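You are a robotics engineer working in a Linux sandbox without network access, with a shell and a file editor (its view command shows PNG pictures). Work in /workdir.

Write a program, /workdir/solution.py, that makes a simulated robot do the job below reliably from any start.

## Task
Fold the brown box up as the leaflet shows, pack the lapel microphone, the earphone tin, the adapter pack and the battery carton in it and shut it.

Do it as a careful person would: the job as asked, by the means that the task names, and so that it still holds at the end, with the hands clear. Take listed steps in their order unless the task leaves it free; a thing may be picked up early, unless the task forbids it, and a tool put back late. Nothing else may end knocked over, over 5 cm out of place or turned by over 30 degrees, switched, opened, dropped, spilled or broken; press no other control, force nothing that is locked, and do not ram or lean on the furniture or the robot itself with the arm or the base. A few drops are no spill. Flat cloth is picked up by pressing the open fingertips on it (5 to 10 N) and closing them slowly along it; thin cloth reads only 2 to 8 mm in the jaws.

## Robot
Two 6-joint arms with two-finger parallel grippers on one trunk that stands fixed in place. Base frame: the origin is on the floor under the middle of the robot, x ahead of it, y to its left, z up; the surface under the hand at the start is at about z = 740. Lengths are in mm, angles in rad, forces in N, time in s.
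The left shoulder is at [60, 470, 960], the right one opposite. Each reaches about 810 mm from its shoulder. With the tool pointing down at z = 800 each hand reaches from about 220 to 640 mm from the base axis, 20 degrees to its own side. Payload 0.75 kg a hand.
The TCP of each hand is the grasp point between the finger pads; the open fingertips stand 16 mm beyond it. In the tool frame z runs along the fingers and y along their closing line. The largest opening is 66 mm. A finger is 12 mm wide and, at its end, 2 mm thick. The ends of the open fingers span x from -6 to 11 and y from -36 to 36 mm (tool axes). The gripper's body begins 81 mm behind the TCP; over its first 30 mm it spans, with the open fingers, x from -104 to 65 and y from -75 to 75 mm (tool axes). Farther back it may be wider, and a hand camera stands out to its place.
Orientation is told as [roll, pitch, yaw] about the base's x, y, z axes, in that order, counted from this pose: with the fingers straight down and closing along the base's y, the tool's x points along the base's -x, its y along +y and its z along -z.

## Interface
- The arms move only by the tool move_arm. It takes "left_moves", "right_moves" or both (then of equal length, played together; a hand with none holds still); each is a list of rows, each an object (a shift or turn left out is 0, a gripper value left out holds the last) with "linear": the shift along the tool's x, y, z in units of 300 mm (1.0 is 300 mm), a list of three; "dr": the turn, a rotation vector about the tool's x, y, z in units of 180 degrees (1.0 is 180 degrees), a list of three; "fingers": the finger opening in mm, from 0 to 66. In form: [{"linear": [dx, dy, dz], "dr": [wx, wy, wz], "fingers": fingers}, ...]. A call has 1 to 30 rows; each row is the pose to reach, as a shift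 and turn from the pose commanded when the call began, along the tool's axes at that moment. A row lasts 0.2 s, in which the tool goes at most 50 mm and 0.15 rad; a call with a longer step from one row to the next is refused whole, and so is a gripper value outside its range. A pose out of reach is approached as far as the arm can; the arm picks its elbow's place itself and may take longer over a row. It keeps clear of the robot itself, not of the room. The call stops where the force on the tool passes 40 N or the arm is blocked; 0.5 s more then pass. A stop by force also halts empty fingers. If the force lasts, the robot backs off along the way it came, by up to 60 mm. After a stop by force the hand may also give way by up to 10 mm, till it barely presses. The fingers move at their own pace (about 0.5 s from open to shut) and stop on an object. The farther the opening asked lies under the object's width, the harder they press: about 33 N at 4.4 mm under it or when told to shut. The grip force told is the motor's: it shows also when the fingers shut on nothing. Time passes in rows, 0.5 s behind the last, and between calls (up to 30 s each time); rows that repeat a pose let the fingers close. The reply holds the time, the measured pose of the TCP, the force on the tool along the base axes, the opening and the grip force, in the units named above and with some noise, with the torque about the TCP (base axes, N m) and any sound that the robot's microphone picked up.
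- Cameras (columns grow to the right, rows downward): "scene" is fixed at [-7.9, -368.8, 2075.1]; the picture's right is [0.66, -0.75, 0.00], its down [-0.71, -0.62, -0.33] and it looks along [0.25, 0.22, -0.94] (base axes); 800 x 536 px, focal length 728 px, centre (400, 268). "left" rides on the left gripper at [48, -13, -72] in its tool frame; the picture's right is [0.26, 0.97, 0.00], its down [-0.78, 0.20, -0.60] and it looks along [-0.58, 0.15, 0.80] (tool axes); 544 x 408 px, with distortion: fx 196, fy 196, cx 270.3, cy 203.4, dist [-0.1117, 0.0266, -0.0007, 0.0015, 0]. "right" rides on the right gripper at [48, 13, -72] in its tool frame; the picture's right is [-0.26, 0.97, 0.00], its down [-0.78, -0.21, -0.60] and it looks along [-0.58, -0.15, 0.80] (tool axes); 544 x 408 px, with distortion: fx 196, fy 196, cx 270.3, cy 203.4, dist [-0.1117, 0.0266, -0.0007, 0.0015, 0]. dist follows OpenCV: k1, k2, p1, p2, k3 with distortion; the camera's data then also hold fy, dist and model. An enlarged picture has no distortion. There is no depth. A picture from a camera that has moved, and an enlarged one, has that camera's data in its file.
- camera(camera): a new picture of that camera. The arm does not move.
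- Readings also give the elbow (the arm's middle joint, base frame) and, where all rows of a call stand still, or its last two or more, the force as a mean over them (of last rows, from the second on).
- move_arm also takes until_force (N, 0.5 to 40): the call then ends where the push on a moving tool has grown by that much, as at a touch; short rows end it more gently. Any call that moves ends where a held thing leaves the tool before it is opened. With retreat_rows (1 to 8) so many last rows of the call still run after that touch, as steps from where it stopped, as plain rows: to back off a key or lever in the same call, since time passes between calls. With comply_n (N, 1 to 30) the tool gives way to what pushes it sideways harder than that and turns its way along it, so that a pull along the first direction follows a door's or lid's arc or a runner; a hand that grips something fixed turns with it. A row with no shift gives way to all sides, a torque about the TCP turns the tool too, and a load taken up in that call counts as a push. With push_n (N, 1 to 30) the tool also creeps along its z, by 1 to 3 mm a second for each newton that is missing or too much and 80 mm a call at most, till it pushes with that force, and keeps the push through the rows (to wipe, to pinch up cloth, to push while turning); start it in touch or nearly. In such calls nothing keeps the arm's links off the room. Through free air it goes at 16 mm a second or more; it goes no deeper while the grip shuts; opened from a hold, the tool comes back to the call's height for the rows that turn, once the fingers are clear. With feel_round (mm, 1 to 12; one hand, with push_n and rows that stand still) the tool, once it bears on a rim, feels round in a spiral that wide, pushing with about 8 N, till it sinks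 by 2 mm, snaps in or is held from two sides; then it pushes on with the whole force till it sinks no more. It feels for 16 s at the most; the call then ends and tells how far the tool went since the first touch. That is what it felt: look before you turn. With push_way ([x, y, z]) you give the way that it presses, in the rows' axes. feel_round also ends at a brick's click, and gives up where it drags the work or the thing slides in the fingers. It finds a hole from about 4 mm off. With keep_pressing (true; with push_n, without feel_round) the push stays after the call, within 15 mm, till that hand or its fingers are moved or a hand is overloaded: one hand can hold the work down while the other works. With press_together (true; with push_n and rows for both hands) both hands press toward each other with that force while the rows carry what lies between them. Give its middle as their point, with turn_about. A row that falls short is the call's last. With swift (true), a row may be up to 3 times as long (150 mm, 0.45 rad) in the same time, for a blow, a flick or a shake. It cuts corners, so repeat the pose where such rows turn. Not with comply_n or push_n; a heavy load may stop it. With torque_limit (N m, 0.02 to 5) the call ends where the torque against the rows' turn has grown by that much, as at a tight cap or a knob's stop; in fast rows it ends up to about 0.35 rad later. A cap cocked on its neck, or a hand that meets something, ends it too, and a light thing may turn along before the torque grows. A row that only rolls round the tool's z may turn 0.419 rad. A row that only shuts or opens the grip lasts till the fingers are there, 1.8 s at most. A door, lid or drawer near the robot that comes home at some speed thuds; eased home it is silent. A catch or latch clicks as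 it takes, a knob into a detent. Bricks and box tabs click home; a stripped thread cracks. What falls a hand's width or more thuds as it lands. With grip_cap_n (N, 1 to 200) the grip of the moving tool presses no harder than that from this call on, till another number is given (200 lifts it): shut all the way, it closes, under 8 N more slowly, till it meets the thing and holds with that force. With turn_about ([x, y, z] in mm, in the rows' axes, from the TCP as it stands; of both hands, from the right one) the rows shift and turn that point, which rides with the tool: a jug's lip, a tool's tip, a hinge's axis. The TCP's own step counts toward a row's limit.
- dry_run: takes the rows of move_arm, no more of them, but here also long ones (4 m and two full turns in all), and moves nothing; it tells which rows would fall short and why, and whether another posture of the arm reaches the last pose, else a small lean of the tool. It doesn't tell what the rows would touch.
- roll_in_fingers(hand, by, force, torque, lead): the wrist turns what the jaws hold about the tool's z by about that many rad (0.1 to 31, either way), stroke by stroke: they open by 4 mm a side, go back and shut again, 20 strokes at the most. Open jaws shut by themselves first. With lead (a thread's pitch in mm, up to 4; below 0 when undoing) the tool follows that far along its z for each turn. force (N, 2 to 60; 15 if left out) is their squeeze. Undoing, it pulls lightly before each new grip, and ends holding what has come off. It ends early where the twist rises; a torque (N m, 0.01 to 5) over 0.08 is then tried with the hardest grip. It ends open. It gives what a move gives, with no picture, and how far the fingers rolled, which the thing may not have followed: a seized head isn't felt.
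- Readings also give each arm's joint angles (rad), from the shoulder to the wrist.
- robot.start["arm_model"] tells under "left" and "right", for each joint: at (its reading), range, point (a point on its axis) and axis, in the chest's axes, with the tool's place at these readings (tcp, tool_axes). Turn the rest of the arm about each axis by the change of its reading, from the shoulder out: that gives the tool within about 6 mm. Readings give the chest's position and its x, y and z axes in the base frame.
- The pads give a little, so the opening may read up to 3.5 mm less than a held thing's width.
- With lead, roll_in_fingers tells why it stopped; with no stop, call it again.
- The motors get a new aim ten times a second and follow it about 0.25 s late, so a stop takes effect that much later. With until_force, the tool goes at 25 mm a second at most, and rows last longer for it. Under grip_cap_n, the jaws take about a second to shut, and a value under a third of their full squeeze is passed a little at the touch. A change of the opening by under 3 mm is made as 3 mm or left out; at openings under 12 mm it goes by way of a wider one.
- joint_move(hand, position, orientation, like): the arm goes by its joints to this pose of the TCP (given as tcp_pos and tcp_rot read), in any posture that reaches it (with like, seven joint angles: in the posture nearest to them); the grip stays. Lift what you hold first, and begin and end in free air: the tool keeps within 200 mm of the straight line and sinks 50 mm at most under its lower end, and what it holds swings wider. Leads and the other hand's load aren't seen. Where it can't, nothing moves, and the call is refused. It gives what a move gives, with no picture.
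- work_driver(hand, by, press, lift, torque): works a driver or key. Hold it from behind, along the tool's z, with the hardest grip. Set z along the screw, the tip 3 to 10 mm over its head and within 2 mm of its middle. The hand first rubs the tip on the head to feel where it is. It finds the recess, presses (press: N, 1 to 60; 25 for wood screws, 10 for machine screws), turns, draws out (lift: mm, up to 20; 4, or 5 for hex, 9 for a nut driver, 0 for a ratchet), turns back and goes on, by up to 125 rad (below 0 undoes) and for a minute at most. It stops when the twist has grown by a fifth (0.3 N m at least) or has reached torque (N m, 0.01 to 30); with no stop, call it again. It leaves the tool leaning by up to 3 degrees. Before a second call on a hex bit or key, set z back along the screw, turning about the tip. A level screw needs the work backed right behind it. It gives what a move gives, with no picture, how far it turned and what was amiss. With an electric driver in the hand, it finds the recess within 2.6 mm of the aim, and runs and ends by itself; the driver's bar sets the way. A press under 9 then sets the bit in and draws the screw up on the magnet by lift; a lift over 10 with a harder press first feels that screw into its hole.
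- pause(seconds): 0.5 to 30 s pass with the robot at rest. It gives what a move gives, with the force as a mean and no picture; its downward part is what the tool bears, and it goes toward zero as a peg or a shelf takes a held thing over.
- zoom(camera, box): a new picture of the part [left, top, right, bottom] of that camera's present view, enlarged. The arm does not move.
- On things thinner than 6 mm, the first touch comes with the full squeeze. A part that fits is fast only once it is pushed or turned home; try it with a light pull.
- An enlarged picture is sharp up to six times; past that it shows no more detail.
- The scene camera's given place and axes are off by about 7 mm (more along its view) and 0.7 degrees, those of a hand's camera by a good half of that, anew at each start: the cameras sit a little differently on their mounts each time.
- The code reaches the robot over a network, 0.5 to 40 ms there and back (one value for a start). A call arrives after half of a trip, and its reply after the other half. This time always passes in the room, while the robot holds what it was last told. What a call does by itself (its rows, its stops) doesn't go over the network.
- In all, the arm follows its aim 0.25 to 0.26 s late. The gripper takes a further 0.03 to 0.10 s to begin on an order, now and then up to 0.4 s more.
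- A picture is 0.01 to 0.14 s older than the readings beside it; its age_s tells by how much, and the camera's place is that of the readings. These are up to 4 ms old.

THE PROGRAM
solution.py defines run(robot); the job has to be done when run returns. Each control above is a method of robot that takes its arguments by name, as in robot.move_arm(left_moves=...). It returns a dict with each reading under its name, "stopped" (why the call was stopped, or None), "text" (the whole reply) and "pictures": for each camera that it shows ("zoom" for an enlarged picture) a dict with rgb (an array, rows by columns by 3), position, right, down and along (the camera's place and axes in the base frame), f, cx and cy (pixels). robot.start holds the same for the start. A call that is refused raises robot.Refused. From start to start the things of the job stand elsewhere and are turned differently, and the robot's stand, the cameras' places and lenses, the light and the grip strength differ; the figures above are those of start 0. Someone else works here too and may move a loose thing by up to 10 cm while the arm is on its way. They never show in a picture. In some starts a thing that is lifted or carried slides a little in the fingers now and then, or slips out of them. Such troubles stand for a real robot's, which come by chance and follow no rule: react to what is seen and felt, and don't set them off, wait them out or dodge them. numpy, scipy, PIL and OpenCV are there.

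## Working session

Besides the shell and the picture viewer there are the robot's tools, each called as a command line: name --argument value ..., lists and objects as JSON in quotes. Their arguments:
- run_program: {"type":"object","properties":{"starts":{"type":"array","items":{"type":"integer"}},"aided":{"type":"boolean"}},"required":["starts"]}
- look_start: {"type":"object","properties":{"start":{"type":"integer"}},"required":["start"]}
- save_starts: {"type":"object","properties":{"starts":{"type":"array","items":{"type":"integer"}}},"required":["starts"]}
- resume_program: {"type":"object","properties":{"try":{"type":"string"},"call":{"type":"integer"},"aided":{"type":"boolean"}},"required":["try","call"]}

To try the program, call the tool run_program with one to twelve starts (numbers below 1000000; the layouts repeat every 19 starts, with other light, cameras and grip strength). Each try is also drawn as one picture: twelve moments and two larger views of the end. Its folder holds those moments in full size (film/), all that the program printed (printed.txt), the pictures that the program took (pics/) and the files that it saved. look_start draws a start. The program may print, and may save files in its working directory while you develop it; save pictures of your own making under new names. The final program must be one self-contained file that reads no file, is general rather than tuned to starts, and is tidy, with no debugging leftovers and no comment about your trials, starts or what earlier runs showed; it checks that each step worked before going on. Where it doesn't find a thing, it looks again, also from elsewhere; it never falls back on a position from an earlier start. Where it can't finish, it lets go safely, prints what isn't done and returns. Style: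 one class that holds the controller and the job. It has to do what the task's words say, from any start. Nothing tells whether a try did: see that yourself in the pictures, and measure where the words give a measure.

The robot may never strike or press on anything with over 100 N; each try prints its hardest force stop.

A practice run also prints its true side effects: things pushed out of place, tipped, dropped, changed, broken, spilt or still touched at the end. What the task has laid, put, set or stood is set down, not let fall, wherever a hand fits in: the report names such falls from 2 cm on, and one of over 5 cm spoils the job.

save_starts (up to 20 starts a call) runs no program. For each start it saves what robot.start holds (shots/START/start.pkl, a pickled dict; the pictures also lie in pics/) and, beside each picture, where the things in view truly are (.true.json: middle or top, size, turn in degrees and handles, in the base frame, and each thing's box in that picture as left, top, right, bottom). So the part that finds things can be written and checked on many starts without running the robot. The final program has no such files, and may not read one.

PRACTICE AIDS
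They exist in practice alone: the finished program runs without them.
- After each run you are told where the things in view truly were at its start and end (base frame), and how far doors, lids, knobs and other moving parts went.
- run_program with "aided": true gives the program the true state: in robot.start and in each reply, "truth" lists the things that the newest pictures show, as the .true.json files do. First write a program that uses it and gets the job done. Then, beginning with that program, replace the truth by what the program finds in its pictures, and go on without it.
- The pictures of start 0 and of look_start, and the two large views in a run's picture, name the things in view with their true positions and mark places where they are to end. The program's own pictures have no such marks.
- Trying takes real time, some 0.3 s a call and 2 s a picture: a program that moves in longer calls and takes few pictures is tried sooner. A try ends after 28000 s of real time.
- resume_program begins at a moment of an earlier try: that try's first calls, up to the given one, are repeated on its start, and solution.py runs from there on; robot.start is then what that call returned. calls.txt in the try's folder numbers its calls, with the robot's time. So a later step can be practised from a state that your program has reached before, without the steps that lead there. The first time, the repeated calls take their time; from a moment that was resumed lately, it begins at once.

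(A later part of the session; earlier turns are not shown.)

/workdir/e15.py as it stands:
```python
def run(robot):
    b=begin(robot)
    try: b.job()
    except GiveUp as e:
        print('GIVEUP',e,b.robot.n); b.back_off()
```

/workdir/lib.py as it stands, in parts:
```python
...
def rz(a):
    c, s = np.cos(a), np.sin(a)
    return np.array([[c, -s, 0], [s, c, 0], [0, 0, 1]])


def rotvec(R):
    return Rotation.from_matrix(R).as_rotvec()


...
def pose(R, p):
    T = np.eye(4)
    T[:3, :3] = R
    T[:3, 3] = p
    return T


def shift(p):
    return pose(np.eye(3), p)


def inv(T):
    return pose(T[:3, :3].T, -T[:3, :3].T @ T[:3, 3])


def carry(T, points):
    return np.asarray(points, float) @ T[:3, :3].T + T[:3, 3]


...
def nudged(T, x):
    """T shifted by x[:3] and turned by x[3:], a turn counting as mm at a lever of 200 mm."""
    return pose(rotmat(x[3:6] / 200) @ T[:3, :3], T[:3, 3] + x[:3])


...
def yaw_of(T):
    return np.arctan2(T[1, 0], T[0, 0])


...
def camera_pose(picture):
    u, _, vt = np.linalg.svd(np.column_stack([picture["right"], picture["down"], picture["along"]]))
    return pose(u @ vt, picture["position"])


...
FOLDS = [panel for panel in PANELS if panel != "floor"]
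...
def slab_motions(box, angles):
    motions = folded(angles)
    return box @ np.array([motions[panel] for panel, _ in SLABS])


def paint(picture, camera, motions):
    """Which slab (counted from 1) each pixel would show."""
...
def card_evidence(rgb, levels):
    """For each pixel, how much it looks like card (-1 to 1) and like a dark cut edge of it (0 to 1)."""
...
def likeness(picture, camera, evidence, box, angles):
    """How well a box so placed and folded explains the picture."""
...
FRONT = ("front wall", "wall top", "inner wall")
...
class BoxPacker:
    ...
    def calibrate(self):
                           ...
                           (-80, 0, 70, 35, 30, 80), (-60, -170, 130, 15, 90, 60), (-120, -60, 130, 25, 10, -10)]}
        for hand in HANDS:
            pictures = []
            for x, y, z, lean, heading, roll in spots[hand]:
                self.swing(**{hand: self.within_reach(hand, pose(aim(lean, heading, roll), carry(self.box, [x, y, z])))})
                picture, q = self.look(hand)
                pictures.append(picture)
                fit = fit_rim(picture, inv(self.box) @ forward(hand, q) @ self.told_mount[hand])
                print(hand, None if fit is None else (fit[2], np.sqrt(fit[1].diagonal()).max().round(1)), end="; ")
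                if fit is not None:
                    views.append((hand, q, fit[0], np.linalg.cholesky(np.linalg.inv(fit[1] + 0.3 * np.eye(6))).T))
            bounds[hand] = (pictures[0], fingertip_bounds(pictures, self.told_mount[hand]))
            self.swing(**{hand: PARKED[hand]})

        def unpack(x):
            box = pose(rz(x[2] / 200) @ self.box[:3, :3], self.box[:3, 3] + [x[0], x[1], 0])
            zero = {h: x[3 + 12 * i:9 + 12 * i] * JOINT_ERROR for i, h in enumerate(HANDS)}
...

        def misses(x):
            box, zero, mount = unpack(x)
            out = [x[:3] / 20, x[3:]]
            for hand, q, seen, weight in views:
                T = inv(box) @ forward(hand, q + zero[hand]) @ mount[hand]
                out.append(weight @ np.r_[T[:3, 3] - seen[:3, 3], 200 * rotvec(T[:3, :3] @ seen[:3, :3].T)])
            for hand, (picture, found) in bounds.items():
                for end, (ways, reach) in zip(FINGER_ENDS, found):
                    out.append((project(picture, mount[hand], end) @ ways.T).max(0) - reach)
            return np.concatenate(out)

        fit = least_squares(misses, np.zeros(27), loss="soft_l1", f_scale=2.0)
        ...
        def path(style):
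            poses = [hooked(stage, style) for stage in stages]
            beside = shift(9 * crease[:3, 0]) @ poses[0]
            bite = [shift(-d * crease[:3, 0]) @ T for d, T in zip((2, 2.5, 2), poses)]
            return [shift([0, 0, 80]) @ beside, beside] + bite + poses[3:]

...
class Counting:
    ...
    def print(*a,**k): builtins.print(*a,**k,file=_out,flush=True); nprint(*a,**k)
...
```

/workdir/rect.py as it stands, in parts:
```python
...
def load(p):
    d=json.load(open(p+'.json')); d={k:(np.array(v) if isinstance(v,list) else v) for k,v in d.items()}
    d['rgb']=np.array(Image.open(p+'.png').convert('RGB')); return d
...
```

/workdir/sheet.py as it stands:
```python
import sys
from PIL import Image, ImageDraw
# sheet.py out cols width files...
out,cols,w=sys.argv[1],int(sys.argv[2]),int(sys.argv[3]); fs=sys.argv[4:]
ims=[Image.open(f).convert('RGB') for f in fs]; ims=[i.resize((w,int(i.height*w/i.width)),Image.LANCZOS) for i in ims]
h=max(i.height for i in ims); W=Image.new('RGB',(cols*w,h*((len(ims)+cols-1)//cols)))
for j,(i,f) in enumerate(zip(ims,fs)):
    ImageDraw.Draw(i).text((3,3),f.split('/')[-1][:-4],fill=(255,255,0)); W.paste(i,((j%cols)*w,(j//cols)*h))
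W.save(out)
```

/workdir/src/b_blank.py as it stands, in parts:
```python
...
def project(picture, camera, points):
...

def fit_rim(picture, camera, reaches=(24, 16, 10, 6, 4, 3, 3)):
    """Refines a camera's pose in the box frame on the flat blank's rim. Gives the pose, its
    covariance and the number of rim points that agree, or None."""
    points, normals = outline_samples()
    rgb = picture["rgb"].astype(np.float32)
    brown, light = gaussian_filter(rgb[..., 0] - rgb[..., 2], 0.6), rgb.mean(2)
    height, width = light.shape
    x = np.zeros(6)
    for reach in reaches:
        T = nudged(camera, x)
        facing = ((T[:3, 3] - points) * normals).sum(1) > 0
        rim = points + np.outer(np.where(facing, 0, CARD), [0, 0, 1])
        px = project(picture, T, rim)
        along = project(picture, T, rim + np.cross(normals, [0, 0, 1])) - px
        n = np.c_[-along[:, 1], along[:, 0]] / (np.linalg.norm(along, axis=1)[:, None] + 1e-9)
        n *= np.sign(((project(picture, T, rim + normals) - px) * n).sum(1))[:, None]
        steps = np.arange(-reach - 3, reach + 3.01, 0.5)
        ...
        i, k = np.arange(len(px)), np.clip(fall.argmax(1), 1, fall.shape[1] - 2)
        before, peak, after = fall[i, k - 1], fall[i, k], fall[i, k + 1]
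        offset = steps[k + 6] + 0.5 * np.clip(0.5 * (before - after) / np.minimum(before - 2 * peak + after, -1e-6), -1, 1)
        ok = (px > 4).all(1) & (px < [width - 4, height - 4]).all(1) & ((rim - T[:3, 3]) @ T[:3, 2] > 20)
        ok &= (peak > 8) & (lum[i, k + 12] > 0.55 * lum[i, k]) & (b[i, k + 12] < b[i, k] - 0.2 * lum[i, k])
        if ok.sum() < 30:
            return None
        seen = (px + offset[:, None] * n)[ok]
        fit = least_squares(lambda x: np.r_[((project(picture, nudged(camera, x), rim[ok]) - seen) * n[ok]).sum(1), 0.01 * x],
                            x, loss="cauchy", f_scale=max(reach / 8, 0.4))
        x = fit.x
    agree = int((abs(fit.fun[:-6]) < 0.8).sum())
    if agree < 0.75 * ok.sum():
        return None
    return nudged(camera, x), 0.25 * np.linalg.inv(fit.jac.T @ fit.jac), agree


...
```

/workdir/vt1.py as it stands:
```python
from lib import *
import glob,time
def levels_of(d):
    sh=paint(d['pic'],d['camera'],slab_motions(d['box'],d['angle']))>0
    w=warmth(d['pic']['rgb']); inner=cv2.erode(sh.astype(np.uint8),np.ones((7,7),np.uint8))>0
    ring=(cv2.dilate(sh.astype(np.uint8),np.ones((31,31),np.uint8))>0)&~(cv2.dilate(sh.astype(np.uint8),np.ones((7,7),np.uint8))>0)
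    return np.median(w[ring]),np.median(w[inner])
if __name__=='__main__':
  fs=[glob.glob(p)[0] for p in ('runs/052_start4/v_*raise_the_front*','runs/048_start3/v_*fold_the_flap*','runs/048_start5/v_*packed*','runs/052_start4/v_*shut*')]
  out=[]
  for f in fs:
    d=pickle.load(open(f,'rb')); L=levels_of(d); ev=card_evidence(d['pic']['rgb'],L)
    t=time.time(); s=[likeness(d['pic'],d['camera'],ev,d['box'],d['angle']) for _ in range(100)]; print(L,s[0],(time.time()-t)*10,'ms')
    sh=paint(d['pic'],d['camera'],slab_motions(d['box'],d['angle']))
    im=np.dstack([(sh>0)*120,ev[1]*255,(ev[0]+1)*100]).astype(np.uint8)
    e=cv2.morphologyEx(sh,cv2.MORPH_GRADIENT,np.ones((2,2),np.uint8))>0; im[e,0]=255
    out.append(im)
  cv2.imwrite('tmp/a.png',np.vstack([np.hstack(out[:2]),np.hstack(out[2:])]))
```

View /workdir/tmp/a.png

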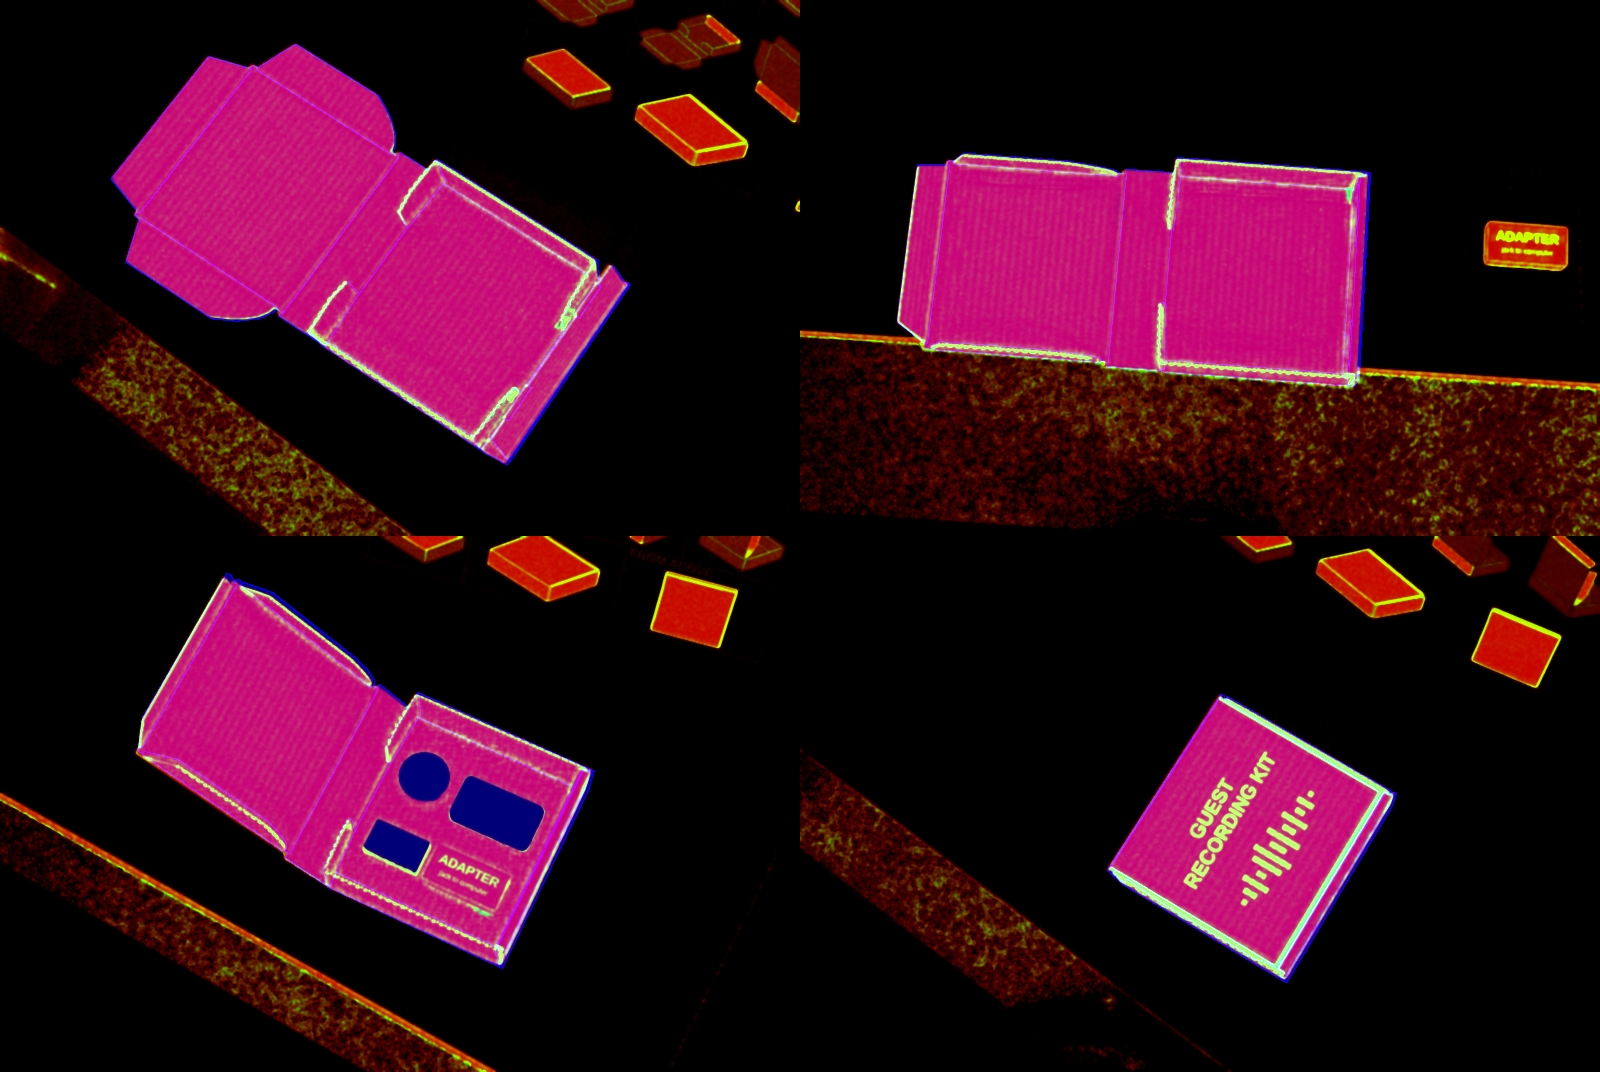

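```bash
cd /workdir && cat > vt2.py <<'P'
from lib import *
import glob
for f in sorted(glob.glob('runs/*/v_*flat.pkl')):
    d=pickle.load(open(f,'rb')); told=camera_pose(d['pic']); c=d['camera']; n=f.split('/')[1]
    st=sorted(glob.glob(os.path.dirname(f)+'/state_*'))[0]; S=pickle.load(open(st,'rb'))[1]
    print(n,'cam diff (cam axes)',(told[:3,:3].T@(c[:3,3]-told[:3,3])).round(1),np.degrees(rotvec(told[:3,:3].T@c[:3,:3])).round(2),'C',(S['C']@d['box']-d['box'])[:2,3].round(1),np.degrees(yaw_of(S['C'])).round(2))
P
python3 vt2.py; ls shots/0 shots/0/pics; python3 -c "
import json;print(json.load(open('/workdir/shots/0/pics/000_scene.json')))"
```

```text
013_start14 cam diff (cam axes) [  0.9  11.1 -11.4] [0.82 0.62 0.01] C [-2.5 -0.5] -0.29
047_start0 cam diff (cam axes) [ 9.1  8.1 13.3] [ 0.73 -0.05 -0.15] C [4.1 0.8] 0.19
047_start12 cam diff (cam axes) [-9.7 10.1  1.3] [-0.41  0.4  -1.27] C [-4.9  2.7] 0.39
048_start1 cam diff (cam axes) [  0.4   1.8 -12.8] [-0.07 -0.11 -0.04] C [2.7 3.1] 0.47
048_start2 cam diff (cam axes) [12.4  8.3  2.1] [-0.03 -0.66 -0.3 ] C [-2.3  0.8] 0.25
048_start3 cam diff (cam axes) [-1.   5.8 -1. ] [-0.    0.51 -0.84] C [0.1 2. ] 0.41
048_start5 cam diff (cam axes) [ -3.2  12.6 -17.8] [ 0.81 -0.12 -0.45] C [ 1.7 -1.1] 0.1
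052_start1 cam diff (cam axes) [  0.4   1.6 -12.7] [-0.07 -0.1  -0.01] C [2.9 2.9] 0.45
052_start2 cam diff (cam axes) [12.   8.   2.2] [-0.04 -0.67 -0.3 ] C [-1.8  0.9] 0.26
052_start4 cam diff (cam axes) [ 4.1  0.7 -4.7] [0.47 0.5  1.08] C [ 4.6 -6.5] -0.28
052_start6 cam diff (cam axes) [ 17.3  13.2 -12.4] [-0.34 -0.3   0.52] C [-5.2  0.2] -0.37
053_start1 cam diff (cam axes) [  0.3   1.7 -12.8] [-0.07 -0.11 -0.04] C [2.8 3.2] 0.47
053_start2 cam diff (cam axes) [11.9  8.4  2. ] [-0.03 -0.66 -0.3 ] C [-2.1  1.2] 0.26
053_start6 cam diff (cam axes) [ 17.8  13.  -12.4] [-0.34 -0.29  0.56] C [-5.6 -0.5] -0.42
shots/0:
pics
start.pkl

shots/0/pics:
000_left.json
000_left.png
000_left.true.json
000_right.json
000_right.png
000_right.true.json
000_scene.json
000_scene.png
000_scene.true.json
{'position': [-7.9, -368.8, 2075.1], 'right': [0.6609, -0.7505, 0.0], 'down': [-0.7083, -0.6238, -0.3304], 'along': [0.248, 0.2184, -0.9438], 'f': 727.9, 'cx': 400.0, 'cy': 268.0, 'age_s': 0.129}
```

save_starts --starts '[19,20,21,23,28,38,47,66]'

```text
shots/19: start.pkl, pics/000_scene.true.json, pics/000_right.true.json, pics/000_left.true.json
shots/20: start.pkl, pics/000_scene.true.json, pics/000_right.true.json, pics/000_left.true.json
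shots/21: start.pkl, pics/000_scene.true.json, pics/000_right.true.json, pics/000_left.true.json
shots/23: start.pkl, pics/000_scene.true.json, pics/000_right.true.json, pics/000_left.true.json
shots/28: start.pkl, pics/000_scene.true.json, pics/000_right.true.json, pics/000_left.true.json
shots/38: start.pkl, pics/000_scene.true.json, pics/000_right.true.json, pics/000_left.true.json
shots/47: start.pkl, pics/000_scene.true.json, pics/000_right.true.json, pics/000_left.true.json
shots/66: start.pkl, pics/000_scene.true.json, pics/000_right.true.json, pics/000_left.true.json
```

```bash
cd /workdir && python3 - <<'P'
import pickle,numpy as np,glob,cv2,json
np.set_printoptions(precision=2,suppress=True,linewidth=200)
for n in (0,19,38,1,20,2,21,4,23,9,28,47,66):
    d=f'shots/{n}'; s=pickle.load(open(d+'/start.pkl','rb')); p=s['pictures']['scene']; c=np.array(p['position']); v=np.array([430,40,740])-c
    T=json.load(open(d+'/pics/000_scene.true.json')); T=T if isinstance(T,list) else T.get('things',T)
    b=[t for t in T if t['name']=='brown box'][0]
    print(n,c.round(),'tan',v[:2]/-v[2],'f',round(p['f']),p['rgb'].mean((0,1)).round(),b['centre'],b['yaw'])
P
python3 sheet.py tmp/a.png 3 530 shots/{19,20,23,28,47,66}/pics/000_scene.png
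```

```text
0 [  -8. -369. 2075.] tan [0.33 0.31] f 728 [86. 84. 74.] [398.0, -14.0, 741.0] 16.0
19 [  65. -224. 2097.] tan [0.27 0.19] f 690 [91. 83. 72.] [398.0, -14.0, 741.0] 16.0
38 [  72. -143. 1755.] tan [0.35 0.18] f 569 [81. 72. 62.] [398.0, -14.0, 741.0] 16.0
1 [ 168.   24. 1816.] tan [0.24 0.01] f 673 [81. 80. 76.] [440.0, 44.0, 741.0] -10.0
20 [ 140.  259. 1782.] tan [ 0.28 -0.21] f 595 [88. 83. 76.] [440.0, 44.0, 741.0] -10.0
2 [ 190.  101. 1800.] tan [ 0.23 -0.06] f 625 [82. 79. 75.] [436.0, 49.0, 741.0] 1.0
21 [-120.  -15. 2067.] tan [0.41 0.04] f 736 [84. 76. 70.] [436.0, 49.0, 741.0] 1.0
4 [ 294. -215. 1796.] tan [0.13 0.24] f 403 [99. 96. 98.] [445.0, 37.0, 741.0] -2.0
23 [   8.  -61. 2126.] tan [0.3  0.07] f 736 [99. 93. 85.] [445.0, 37.0, 741.0] -2.0
9 [   11. -1137.  2043.] tan [0.32 0.9 ] f 736 [97. 85. 71.] [476.0, 38.0, 741.0] 6.0
28 [ 247. -142. 1807.] tan [0.17 0.17] f 500 [78. 77. 74.] [476.0, 38.0, 741.0] 6.0
47 [ 261.  -27. 1831.] tan [0.16 0.06] f 633 [98. 93. 83.] [476.0, 38.0, 741.0] 6.0
66 [ -88.   65. 2101.] tan [ 0.38 -0.02] f 736 [88. 83. 76.] [476.0, 38.0, 741.0] 6.0
```

View /workdir/tmp/a.png

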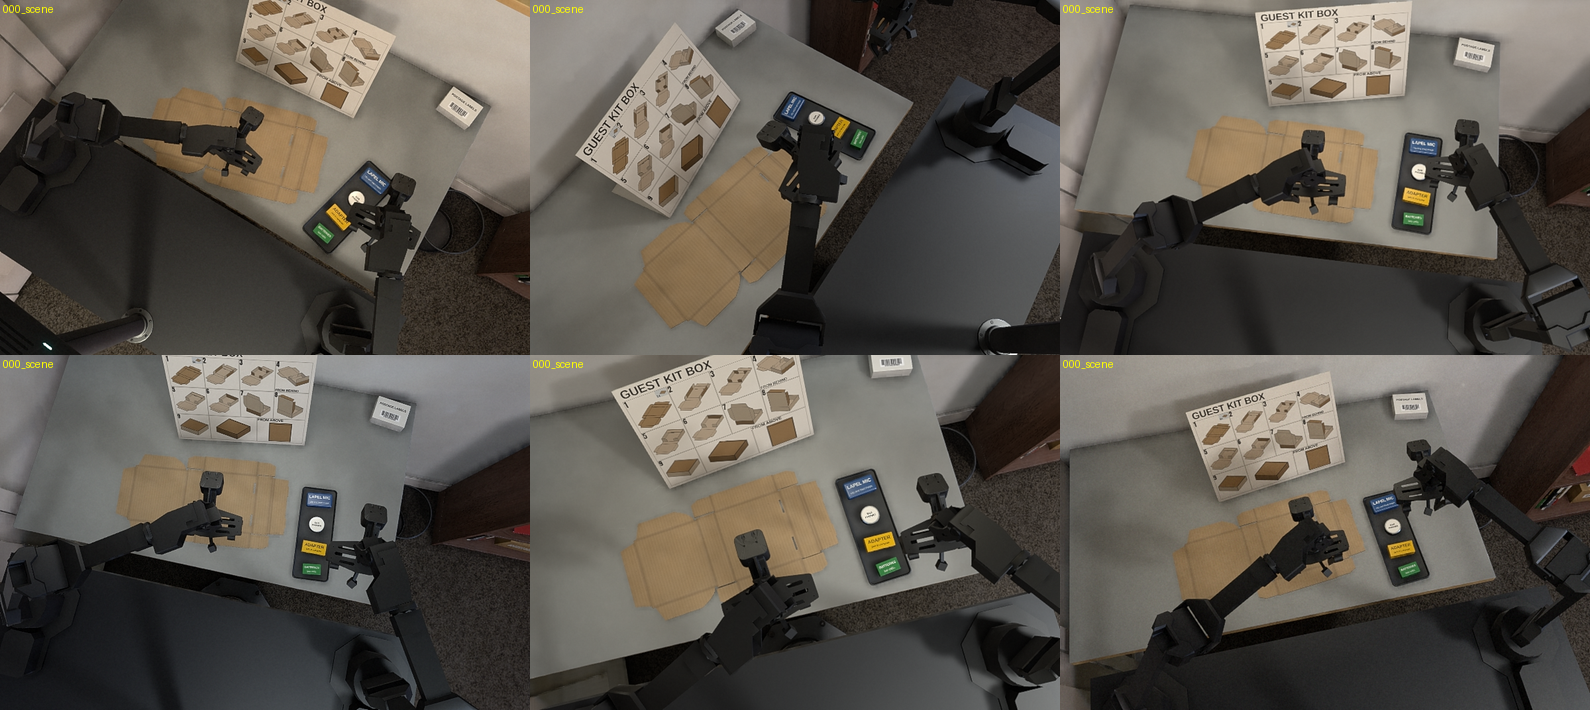

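```bash
cd /workdir && python3 - <<'P'
s=open('src/b_blank.py').read()
s=s.replace('''def fit_rim(picture, camera, reaches=(24, 16, 10, 6, 4, 3, 3)):
    """Refines a camera's pose in the box frame on the flat blank's rim. Gives the pose, its
    covariance and the number of rim points that agree, or None."""''','''def fit_rim(picture, camera, trust=0.01):
    """Refines a camera's pose in the box frame on the flat blank's rim; `trust` is how many pixels
    a shift of the camera by 1 mm counts. Gives the pose and its covariance, or None."""''')
s=s.replace("for reach in reaches:","for reach in (24, 16, 10, 6, 4, 3, 3):")
s=s.replace('''        fit = least_squares(lambda x: np.r_[((project(picture, nudged(camera, x), rim[ok]) - seen) * n[ok]).sum(1), 0.01 * x],
                            x, loss="cauchy", f_scale=max(reach / 8, 0.4))
        x = fit.x
    agree = int((abs(fit.fun[:-6]) < 0.8).sum())
    if agree < 0.75 * ok.sum():
        return None
    return nudged(camera, x), 0.25 * np.linalg.inv(fit.jac.T @ fit.jac), agree
''','''
        def misses(x):
            off = ((project(picture, nudged(camera, x), rim[ok]) - seen) * n[ok]).sum(1)
            return np.r_[off, np.tile(trust * x[:3] / 10, 100), 0.01 * x[3:]]

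        fit = least_squares(misses, x, loss="cauchy", f_scale=max(reach / 8, 0.4))
        x = fit.x
    if (abs(fit.fun[:ok.sum()]) < 0.8).mean() < 0.75:
        return None
    return nudged(camera, x), 0.25 * np.linalg.inv(fit.jac.T @ fit.jac)
''')
open('src/b_blank.py','w').write(s)
s=open('src/c_core.py').read()
s=s.replace("print(hand, None if fit is None else (fit[2], np.sqrt(fit[1].diagonal()).max().round(1)), end=\"; \")","print(hand, None if fit is None else np.sqrt(fit[1].diagonal()).max().round(1), end=\"; \")")
open('src/c_core.py','w').write(s)
P
cat >> src/b_fit.py <<'P'


def climb(score, x, moves, steps):
    """Goes uphill along the given moves, in ever smaller steps. Gives the score and the place."""
    best = score(x)
    for step in steps:
        for _ in range(12):
            before = best
            for move in moves:
                for sign in (step, -step):
                    gone = False
                    while (value := score(x + sign * move)) > best:
                        best, x, gone = value, x + sign * move, True
                    if gone:
                        break
            if best < before + 5:
                break
    return best, x


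PRIOR = 20.0


def fit_box(picture, camera, evidence, box, guesses, folds=FOLDS):
    """The box's pose and fold angles that explain a picture best. Each guess holds all angles; the
    folds on which the guesses differ are searched for most widely."""
    guesses = np.array([[guess[fold] for fold in FOLDS] for guess in guesses])
    doubtful = np.ptp(guesses, axis=0) > 1
    middle = carry(box, [0, 70 * np.cos(np.radians(guesses[0][FOLDS.index("back wall")])), 0])

    def unpack(x):
        return shift([*x[:2], 0] + middle) @ pose(rz(x[2] / 150), 0) @ shift(-middle) @ box, dict(zip(FOLDS, x[3:]))

    def score(x):
        surprise = np.log1p(((x[3:] - guesses) / np.where(doubtful, 8, 3)) ** 2).min(0).sum()
        return likeness(picture, camera, evidence, *unpack(x)) - PRIOR * surprise

    def move(**parts):
        return np.r_[0, 0, 0, [parts.get(fold.replace(" ", "_"), 0) for fold in FOLDS]]

    placing = np.eye(3 + len(FOLDS))[:3]
    if not folds:
        return unpack(climb(score, np.r_[0, 0, 0, guesses[0]], placing, (16, 4, 1))[1])
    bending = [np.eye(3 + len(FOLDS))[3 + i] * (0.35 if fold in ("back wall", "lid") else 1) for i, fold in enumerate(FOLDS)]
    bending += [move(back_wall=1, lid=-1.2), move(front_wall=1, wall_top=-1), move(front_wall=1, wall_top=-2), move(wall_top=2, inner_wall=-2.2)]
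    starts = [climb(score, np.r_[0, 0, 0, guess], placing, (16, 4, 1)) for guess in guesses]
    x = max(starts, key=lambda start: start[0])[1]
    if doubtful.any():
        tries = np.tile(x, (100 * min(doubtful.sum(), 3) ** 2, 1))
        tries[:, 3:][:, doubtful] = np.random.default_rng(0).uniform(guesses.min(0) - 12, guesses.max(0) + 12, (len(tries), len(FOLDS)))[:, doubtful]
        starts += sorted(((score(t), t) for t in tries), key=lambda start: -start[0])[:3]
        x = max((climb(score, t, [*placing] + [m for m in bending if m[3:][doubtful].any()], (4, 1.5)) for _, t in starts), key=lambda start: start[0])[1]
    for _ in range(2):
        for i, fold in enumerate(FOLDS):
            tries = np.tile(x, (64, 1))
            tries[1:, 3 + i] = np.linspace(-60 if "ear" in fold else -4, 120, 63)
            x = max(tries, key=score)
        x = climb(score, x, [*placing] + bending, (2, 1, 0.4))[1]
    return unpack(x)
P
cat > vt3.py <<'P'
import lib,glob,time,sys
from lib import *
from vt1 import levels_of
from multiprocessing import Pool
cv2.setNumThreads(1)
CAM={}
def setup(run):
    fs=sorted(glob.glob(run+'/v_*.pkl')); d=pickle.load(open(fs[0],'rb'))
    if not fs[0].endswith('flat.pkl'): return []
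    fit=fit_rim(d['pic'],inv(d['box'])@camera_pose(d['pic']),0.3)
    if fit is None: print('no fit',run); return []
    cam=d['box']@fit[0]; L=levels_of(d)
    return [(a,b,cam,L) for a,b in zip(fs,fs[1:])]
def one(job):
    a,f,cam,L=job; p=pickle.load(open(a,'rb')); d=pickle.load(open(f,'rb')); rng=np.random.default_rng(len(f))
    before={k:v+rng.normal()*1 for k,v in p['angle'].items()}
    exp={k:(v if abs(v-p['angle'][k])>0.01 else before[k]) for k,v in d['before'][1].items()}
    if 'lock' in f: exp.update(zip(FRONT,(89.5,80,99)))
    t=time.time(); ev=card_evidence(d['pic']['rgb'],L)
    B,A=fit_box(d['pic'],cam,ev,d['before'][0],[exp,before])
    D=inv(d['box'])@B
    return f,np.r_[D[:2,3],np.degrees(yaw_of(D))],A,d['angle'],time.time()-t
if __name__=='__main__':
    for a in sys.argv[2:]:
        k,v=a.split('='); setattr(lib,k,float(v))
    jobs=[j for r in sorted(glob.glob('runs/'+sys.argv[1])) for j in setup(r)]
    R=Pool(2).map(one,jobs,1); pickle.dump(R,open('tmp/R.pkl','wb'))
P
cat > vt4.py <<'P'
import pickle,numpy as np,sys,collections
np.set_printoptions(precision=1,suppress=True,linewidth=220)
R=pickle.load(open('tmp/R.pkl','rb')); P=np.array([r[1] for r in R]); print(len(R),'time',np.mean([r[4] for r in R]).round(1),'pose mean',P.mean(0),'sd',P.std(0),'max',abs(P).max(0))
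E=collections.defaultdict(list)
for f,p,A,T,t in R:
    shut=T['lid']>70
    for k in A:
        if shut and k not in('lid','back wall'): continue
        if 'front ear' in k and T['inner wall']>60: continue
        E[k,'flat' if abs(T[k])<3 else 'low' if 0<T[k]<25 else 'up'].append(A[k]-T[k])
for k in R[0][2]:
    print(f'{k:15}',*[f"{c} n{len(e):3} {np.mean(e):5.1f}±{np.std(e):4.1f} max{np.abs(e).max():4.0f} |" if (e:=E[k,c]) else ' '*32 for c in('flat','low','up')])
if len(sys.argv)>1:
  for f,p,A,T,t in R:
    bad={k:(round(A[k]),round(T[k])) for k in A if abs(A[k]-T[k])>float(sys.argv[1]) and not (T['lid']>70 and k not in('lid','back wall')) and not('front ear' in k and T['inner wall']>60)}
    if bad or abs(p[:2]).max()>2.5: print(f[5:-4],p,str(bad).replace("'",''))
P
./mk.sh e15.py && time python3 vt3.py '0[45][2789]*' && python3 vt4.py 8
```

```text
Traceback (most recent call last):
  File "/workdir/vt3.py", line 26, in <module>
    jobs=[j for r in sorted(glob.glob('runs/'+sys.argv[1])) for j in setup(r)]
                                                                     ~~~~~^^^
  File "/workdir/vt3.py", line 8, in setup
    fs=sorted(glob.glob(run+'/v_*.pkl')); d=pickle.load(open(fs[0],'rb'))
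                                                             ~~^^^
IndexError: list index out of range

real	0m1.278s
user	0m1.142s
sys	0m0.130s
```

```bash
cd /workdir && time python3 vt3.py '0[45][278]_start[0-6]*' ; ls -d runs/04[2-9]*; sed -i "s/fs=sorted(glob.glob(run+'\/v_\*.pkl')); d=/fs=sorted(glob.glob(run+'\/v_*.pkl'))\n    if not fs: return []\n    d=/" vt3.py; time python3 vt3.py '0[45][278]*' && python3 vt4.py 8
```

```text
runs/042_start14
runs/043_start14
runs/044_start14
runs/045_start14
runs/046_start14
runs/047_start0
runs/047_start12
runs/048_start1
runs/048_start2
runs/048_start3
runs/048_start5
runs/049_start2
210 time 2.3 pose mean [-0.1  0.7  0. ] sd [0.7 3.8 0.2] max [ 2.6 55.   1. ]
front wall      flat n108   0.3± 1.2 max   4 |                                  up n 97  -0.5±10.2 max 100 |
wall top        flat n100   0.6± 0.9 max   3 | low n 13   0.4± 1.2 max   3 | up n 92  -0.8± 4.8 max  34 |
inner wall      flat n 27   1.0± 2.4 max  10 | low n 92   0.0± 2.0 max  11 | up n 86  -4.7±19.9 max  94 |
back wall       flat n183   0.0± 1.3 max   4 | low n  6  -0.2± 2.9 max   5 | up n 21   1.5±10.9 max  50 |
lid             flat n201  -0.1± 1.3 max   5 |                                  up n  9  -3.4±14.9 max  43 |
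flap            flat n151  -0.2± 1.1 max   3 | low n 24   0.6± 1.9 max   6 | up n 30  -0.5± 2.9 max  11 |
near side       flat n 36   1.6± 2.1 max   7 | low n 28  -0.6± 1.2 max   3 | up n141  -1.5± 4.2 max  17 |
near front ear  flat n 64   1.5± 1.1 max   5 |                                  up n 55  -5.1±21.6 max  97 |
near back ear   flat n 64   1.4± 2.6 max  14 |                                  up n141  -5.2±20.9 max  92 |
near wing       flat n136   1.1± 2.1 max   8 | low n 33  -0.3± 1.9 max   5 | up n 36  -0.7± 2.6 max  15 |
far side        flat n 52   0.6± 1.5 max   6 | low n 19   0.4± 2.9 max   6 | up n134   0.1± 0.6 max   3 |
far front ear   flat n 72  -0.1± 0.8 max   2 |                                  up n 47   0.3± 1.0 max   2 |
far back ear    flat n 71  -0.6± 1.0 max   3 |                                  up n134  -0.1± 0.8 max   2 |
far wing        flat n145   0.1± 1.1 max   5 | low n 18   0.3± 2.6 max   8 | up n 42   0.1± 0.6 max   1 |
047_start0/v_394_lock_the_front_wall [-0.8  1.2 -0.3] {inner wall: (9, 98)}
047_start0/v_709_lift_the_lid [ 0.2  2.  -0.1] {wall top: (91, 81)}
047_start12/v_258_fold_the_near_front_ear [-0.4 -0.2  0. ] {near front ear: (-11, 86)}
047_start12/v_305_fold_the_near_back_ear [ 0.2  0.2 -0.1] {near side: (76, 89), near front ear: (-6, 86)}
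047_start12/v_327_fold_the_far_back_ear [ 0.6 -0.   0. ] {near side: (77, 89), near front ear: (-8, 86)}
047_start12/v_402_raise_the_front_wall [-0.1  2.  -0.2] {wall top: (46, 54), inner wall: (17, 6)}
047_start12/v_437_lock_the_front_wall [ 0.4  1.  -0.1] {wall top: (56, 80)}
047_start12/v_706_fold_the_flap [-0.1  0.9  0.1] {near wing: (77, 92)}
047_start12/v_718_slide_the_box [0.3 0.8 0.1] {near side: (76, 91), near back ear: (-6, 86)}
047_start12/v_745_lift_the_lid [0.2 0.5 0. ] {near side: (76, 91)}
047_start12/v_761_raise_the_back_wall [0.4 0.4 0. ] {near side: (76, 91)}
047_start12/v_830_packed [-0.2  1.  -0.2] {near side: (76, 91)}
047_start12/v_871_shut_the_lid [-0.1 55.   0.1] {front wall: (-10, 90), wall top: (47, 81), inner wall: (50, 98), back wall: (98, 49), lid: (2, 45), flap: (59, 70), near side: (75, 91), near back ear: (-4, 88)}
047_start12/v_914_shut_the_lid [-0.   0.1 -0.6] {near side: (77, 91), near back ear: (-2, 88)}
047_start12/v_961_shut_the_lid [-0.1  2.2 -0. ] {wall top: (81, 95), inner wall: (98, 84), lid: (46, 55), flap: (82, 92), near side: (80, 91), near back ear: (1, 88)}
048_start3/v_053_slide_the_box [-1.4 -0.2  0. ] {near back ear: (14, 0)}
048_start3/v_114_lift_the_front_edge [-2.1 -0.1 -0.1] {near back ear: (9, 0)}
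048_start3/v_403_lock_the_front_wall [-2.6  0.8 -0.2] {inner wall: (8, 99)}
048_start3/v_651_slide_the_box [-0.7  1.6 -0. ] {near side: (73, 90), near back ear: (-5, 86)}
048_start3/v_678_lift_the_lid [-1.5  1.6  0.3] {near side: (74, 90), near back ear: (-3, 87)}
048_start3/v_694_raise_the_back_wall [-0.6  1.4  0.4] {near side: (73, 90), near back ear: (-3, 87)}
048_start3/v_779_packed [-1.6 -0.   0.4] {near side: (74, 90), near back ear: (-3, 87)}
052_start1/v_186_lift_the_front_edge [-0.2 -1.  -0.1] {inner wall: (11, 1)}
052_start2/v_298_fold_the_near_side [-0.4 -0.2  0.1] {near wing: (8, 0)}
052_start2/v_460_raise_the_front_wall [ 0.1  0.3 -0.1] {wall top: (47, 56)}
052_start2/v_494_lock_the_front_wall [-0.1 -0.8 -0. ] {inner wall: (7, 99)}
052_start4/v_543_lock_the_front_wall [-0.6  1.1 -0.2] {inner wall: (5, 99)}
real	3m56.573s
user	7m42.501s
sys	0m0.484s

real	3m58.814s
user	7m47.905s
sys	0m0.996s
```

```bash
cd /workdir && cat > vt5.py <<'P'
from vt3 import *
R={r[0]:r for r in pickle.load(open('tmp/R.pkl','rb'))}; out=[]
for pat in sys.argv[1:]:
    f=glob.glob('runs/'+pat+'*.pkl')[0]; _,p,A,T,t=R[f]; d=pickle.load(open(f,'rb')); _,_,cam,L=setup(os.path.dirname(f))[0]
    B=d['box']@pose(rz(np.radians(p[2])),[*p[:2],0]); ev=card_evidence(d['pic']['rgb'],L)
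    print(f,likeness(d['pic'],cam,ev,B,A)-likeness(d['pic'],cam,ev,B,T),L)
    sh=paint(d['pic'],cam,slab_motions(B,A)); ys,xs=np.nonzero(paint(d['pic'],cam,slab_motions(B,T))==1); cy,cx=int(ys.mean()),int(xs.mean())
    im=np.dstack([(sh>0)*0,ev[1]*255,(ev[0]+1)*100]).astype(np.uint8)
    e=cv2.morphologyEx(sh,cv2.MORPH_GRADIENT,np.ones((2,2),np.uint8))>0; im[e,0]=255
    rgb=(255*(d['pic']['rgb'][...,::-1]/255)**0.7).astype(np.uint8)
    crop=lambda a: cv2.resize(cv2.getRectSubPix(a,(360,360),(cx,cy)),None,fx=1.45,fy=1.45)
    out.append(np.vstack([crop(rgb),crop(im)]))
cv2.imwrite('tmp/a.png',np.hstack(out))
P
python3 vt5.py 047_start12/v_305 048_start3/v_678 052_start4/v_543
```

```text
runs/047_start12/v_305_fold_the_near_back_ear.pkl 671.0572103777959 (np.float32(0.0071174377), np.float32(0.18981482))
runs/048_start3/v_678_lift_the_lid.pkl 1816.6535207928246 (np.float32(0.033444814), np.float32(0.21691176))
runs/052_start4/v_543_lock_the_front_wall.pkl 165.8356918860809 (np.float32(-0.0032894737), np.float32(0.17785235))
```

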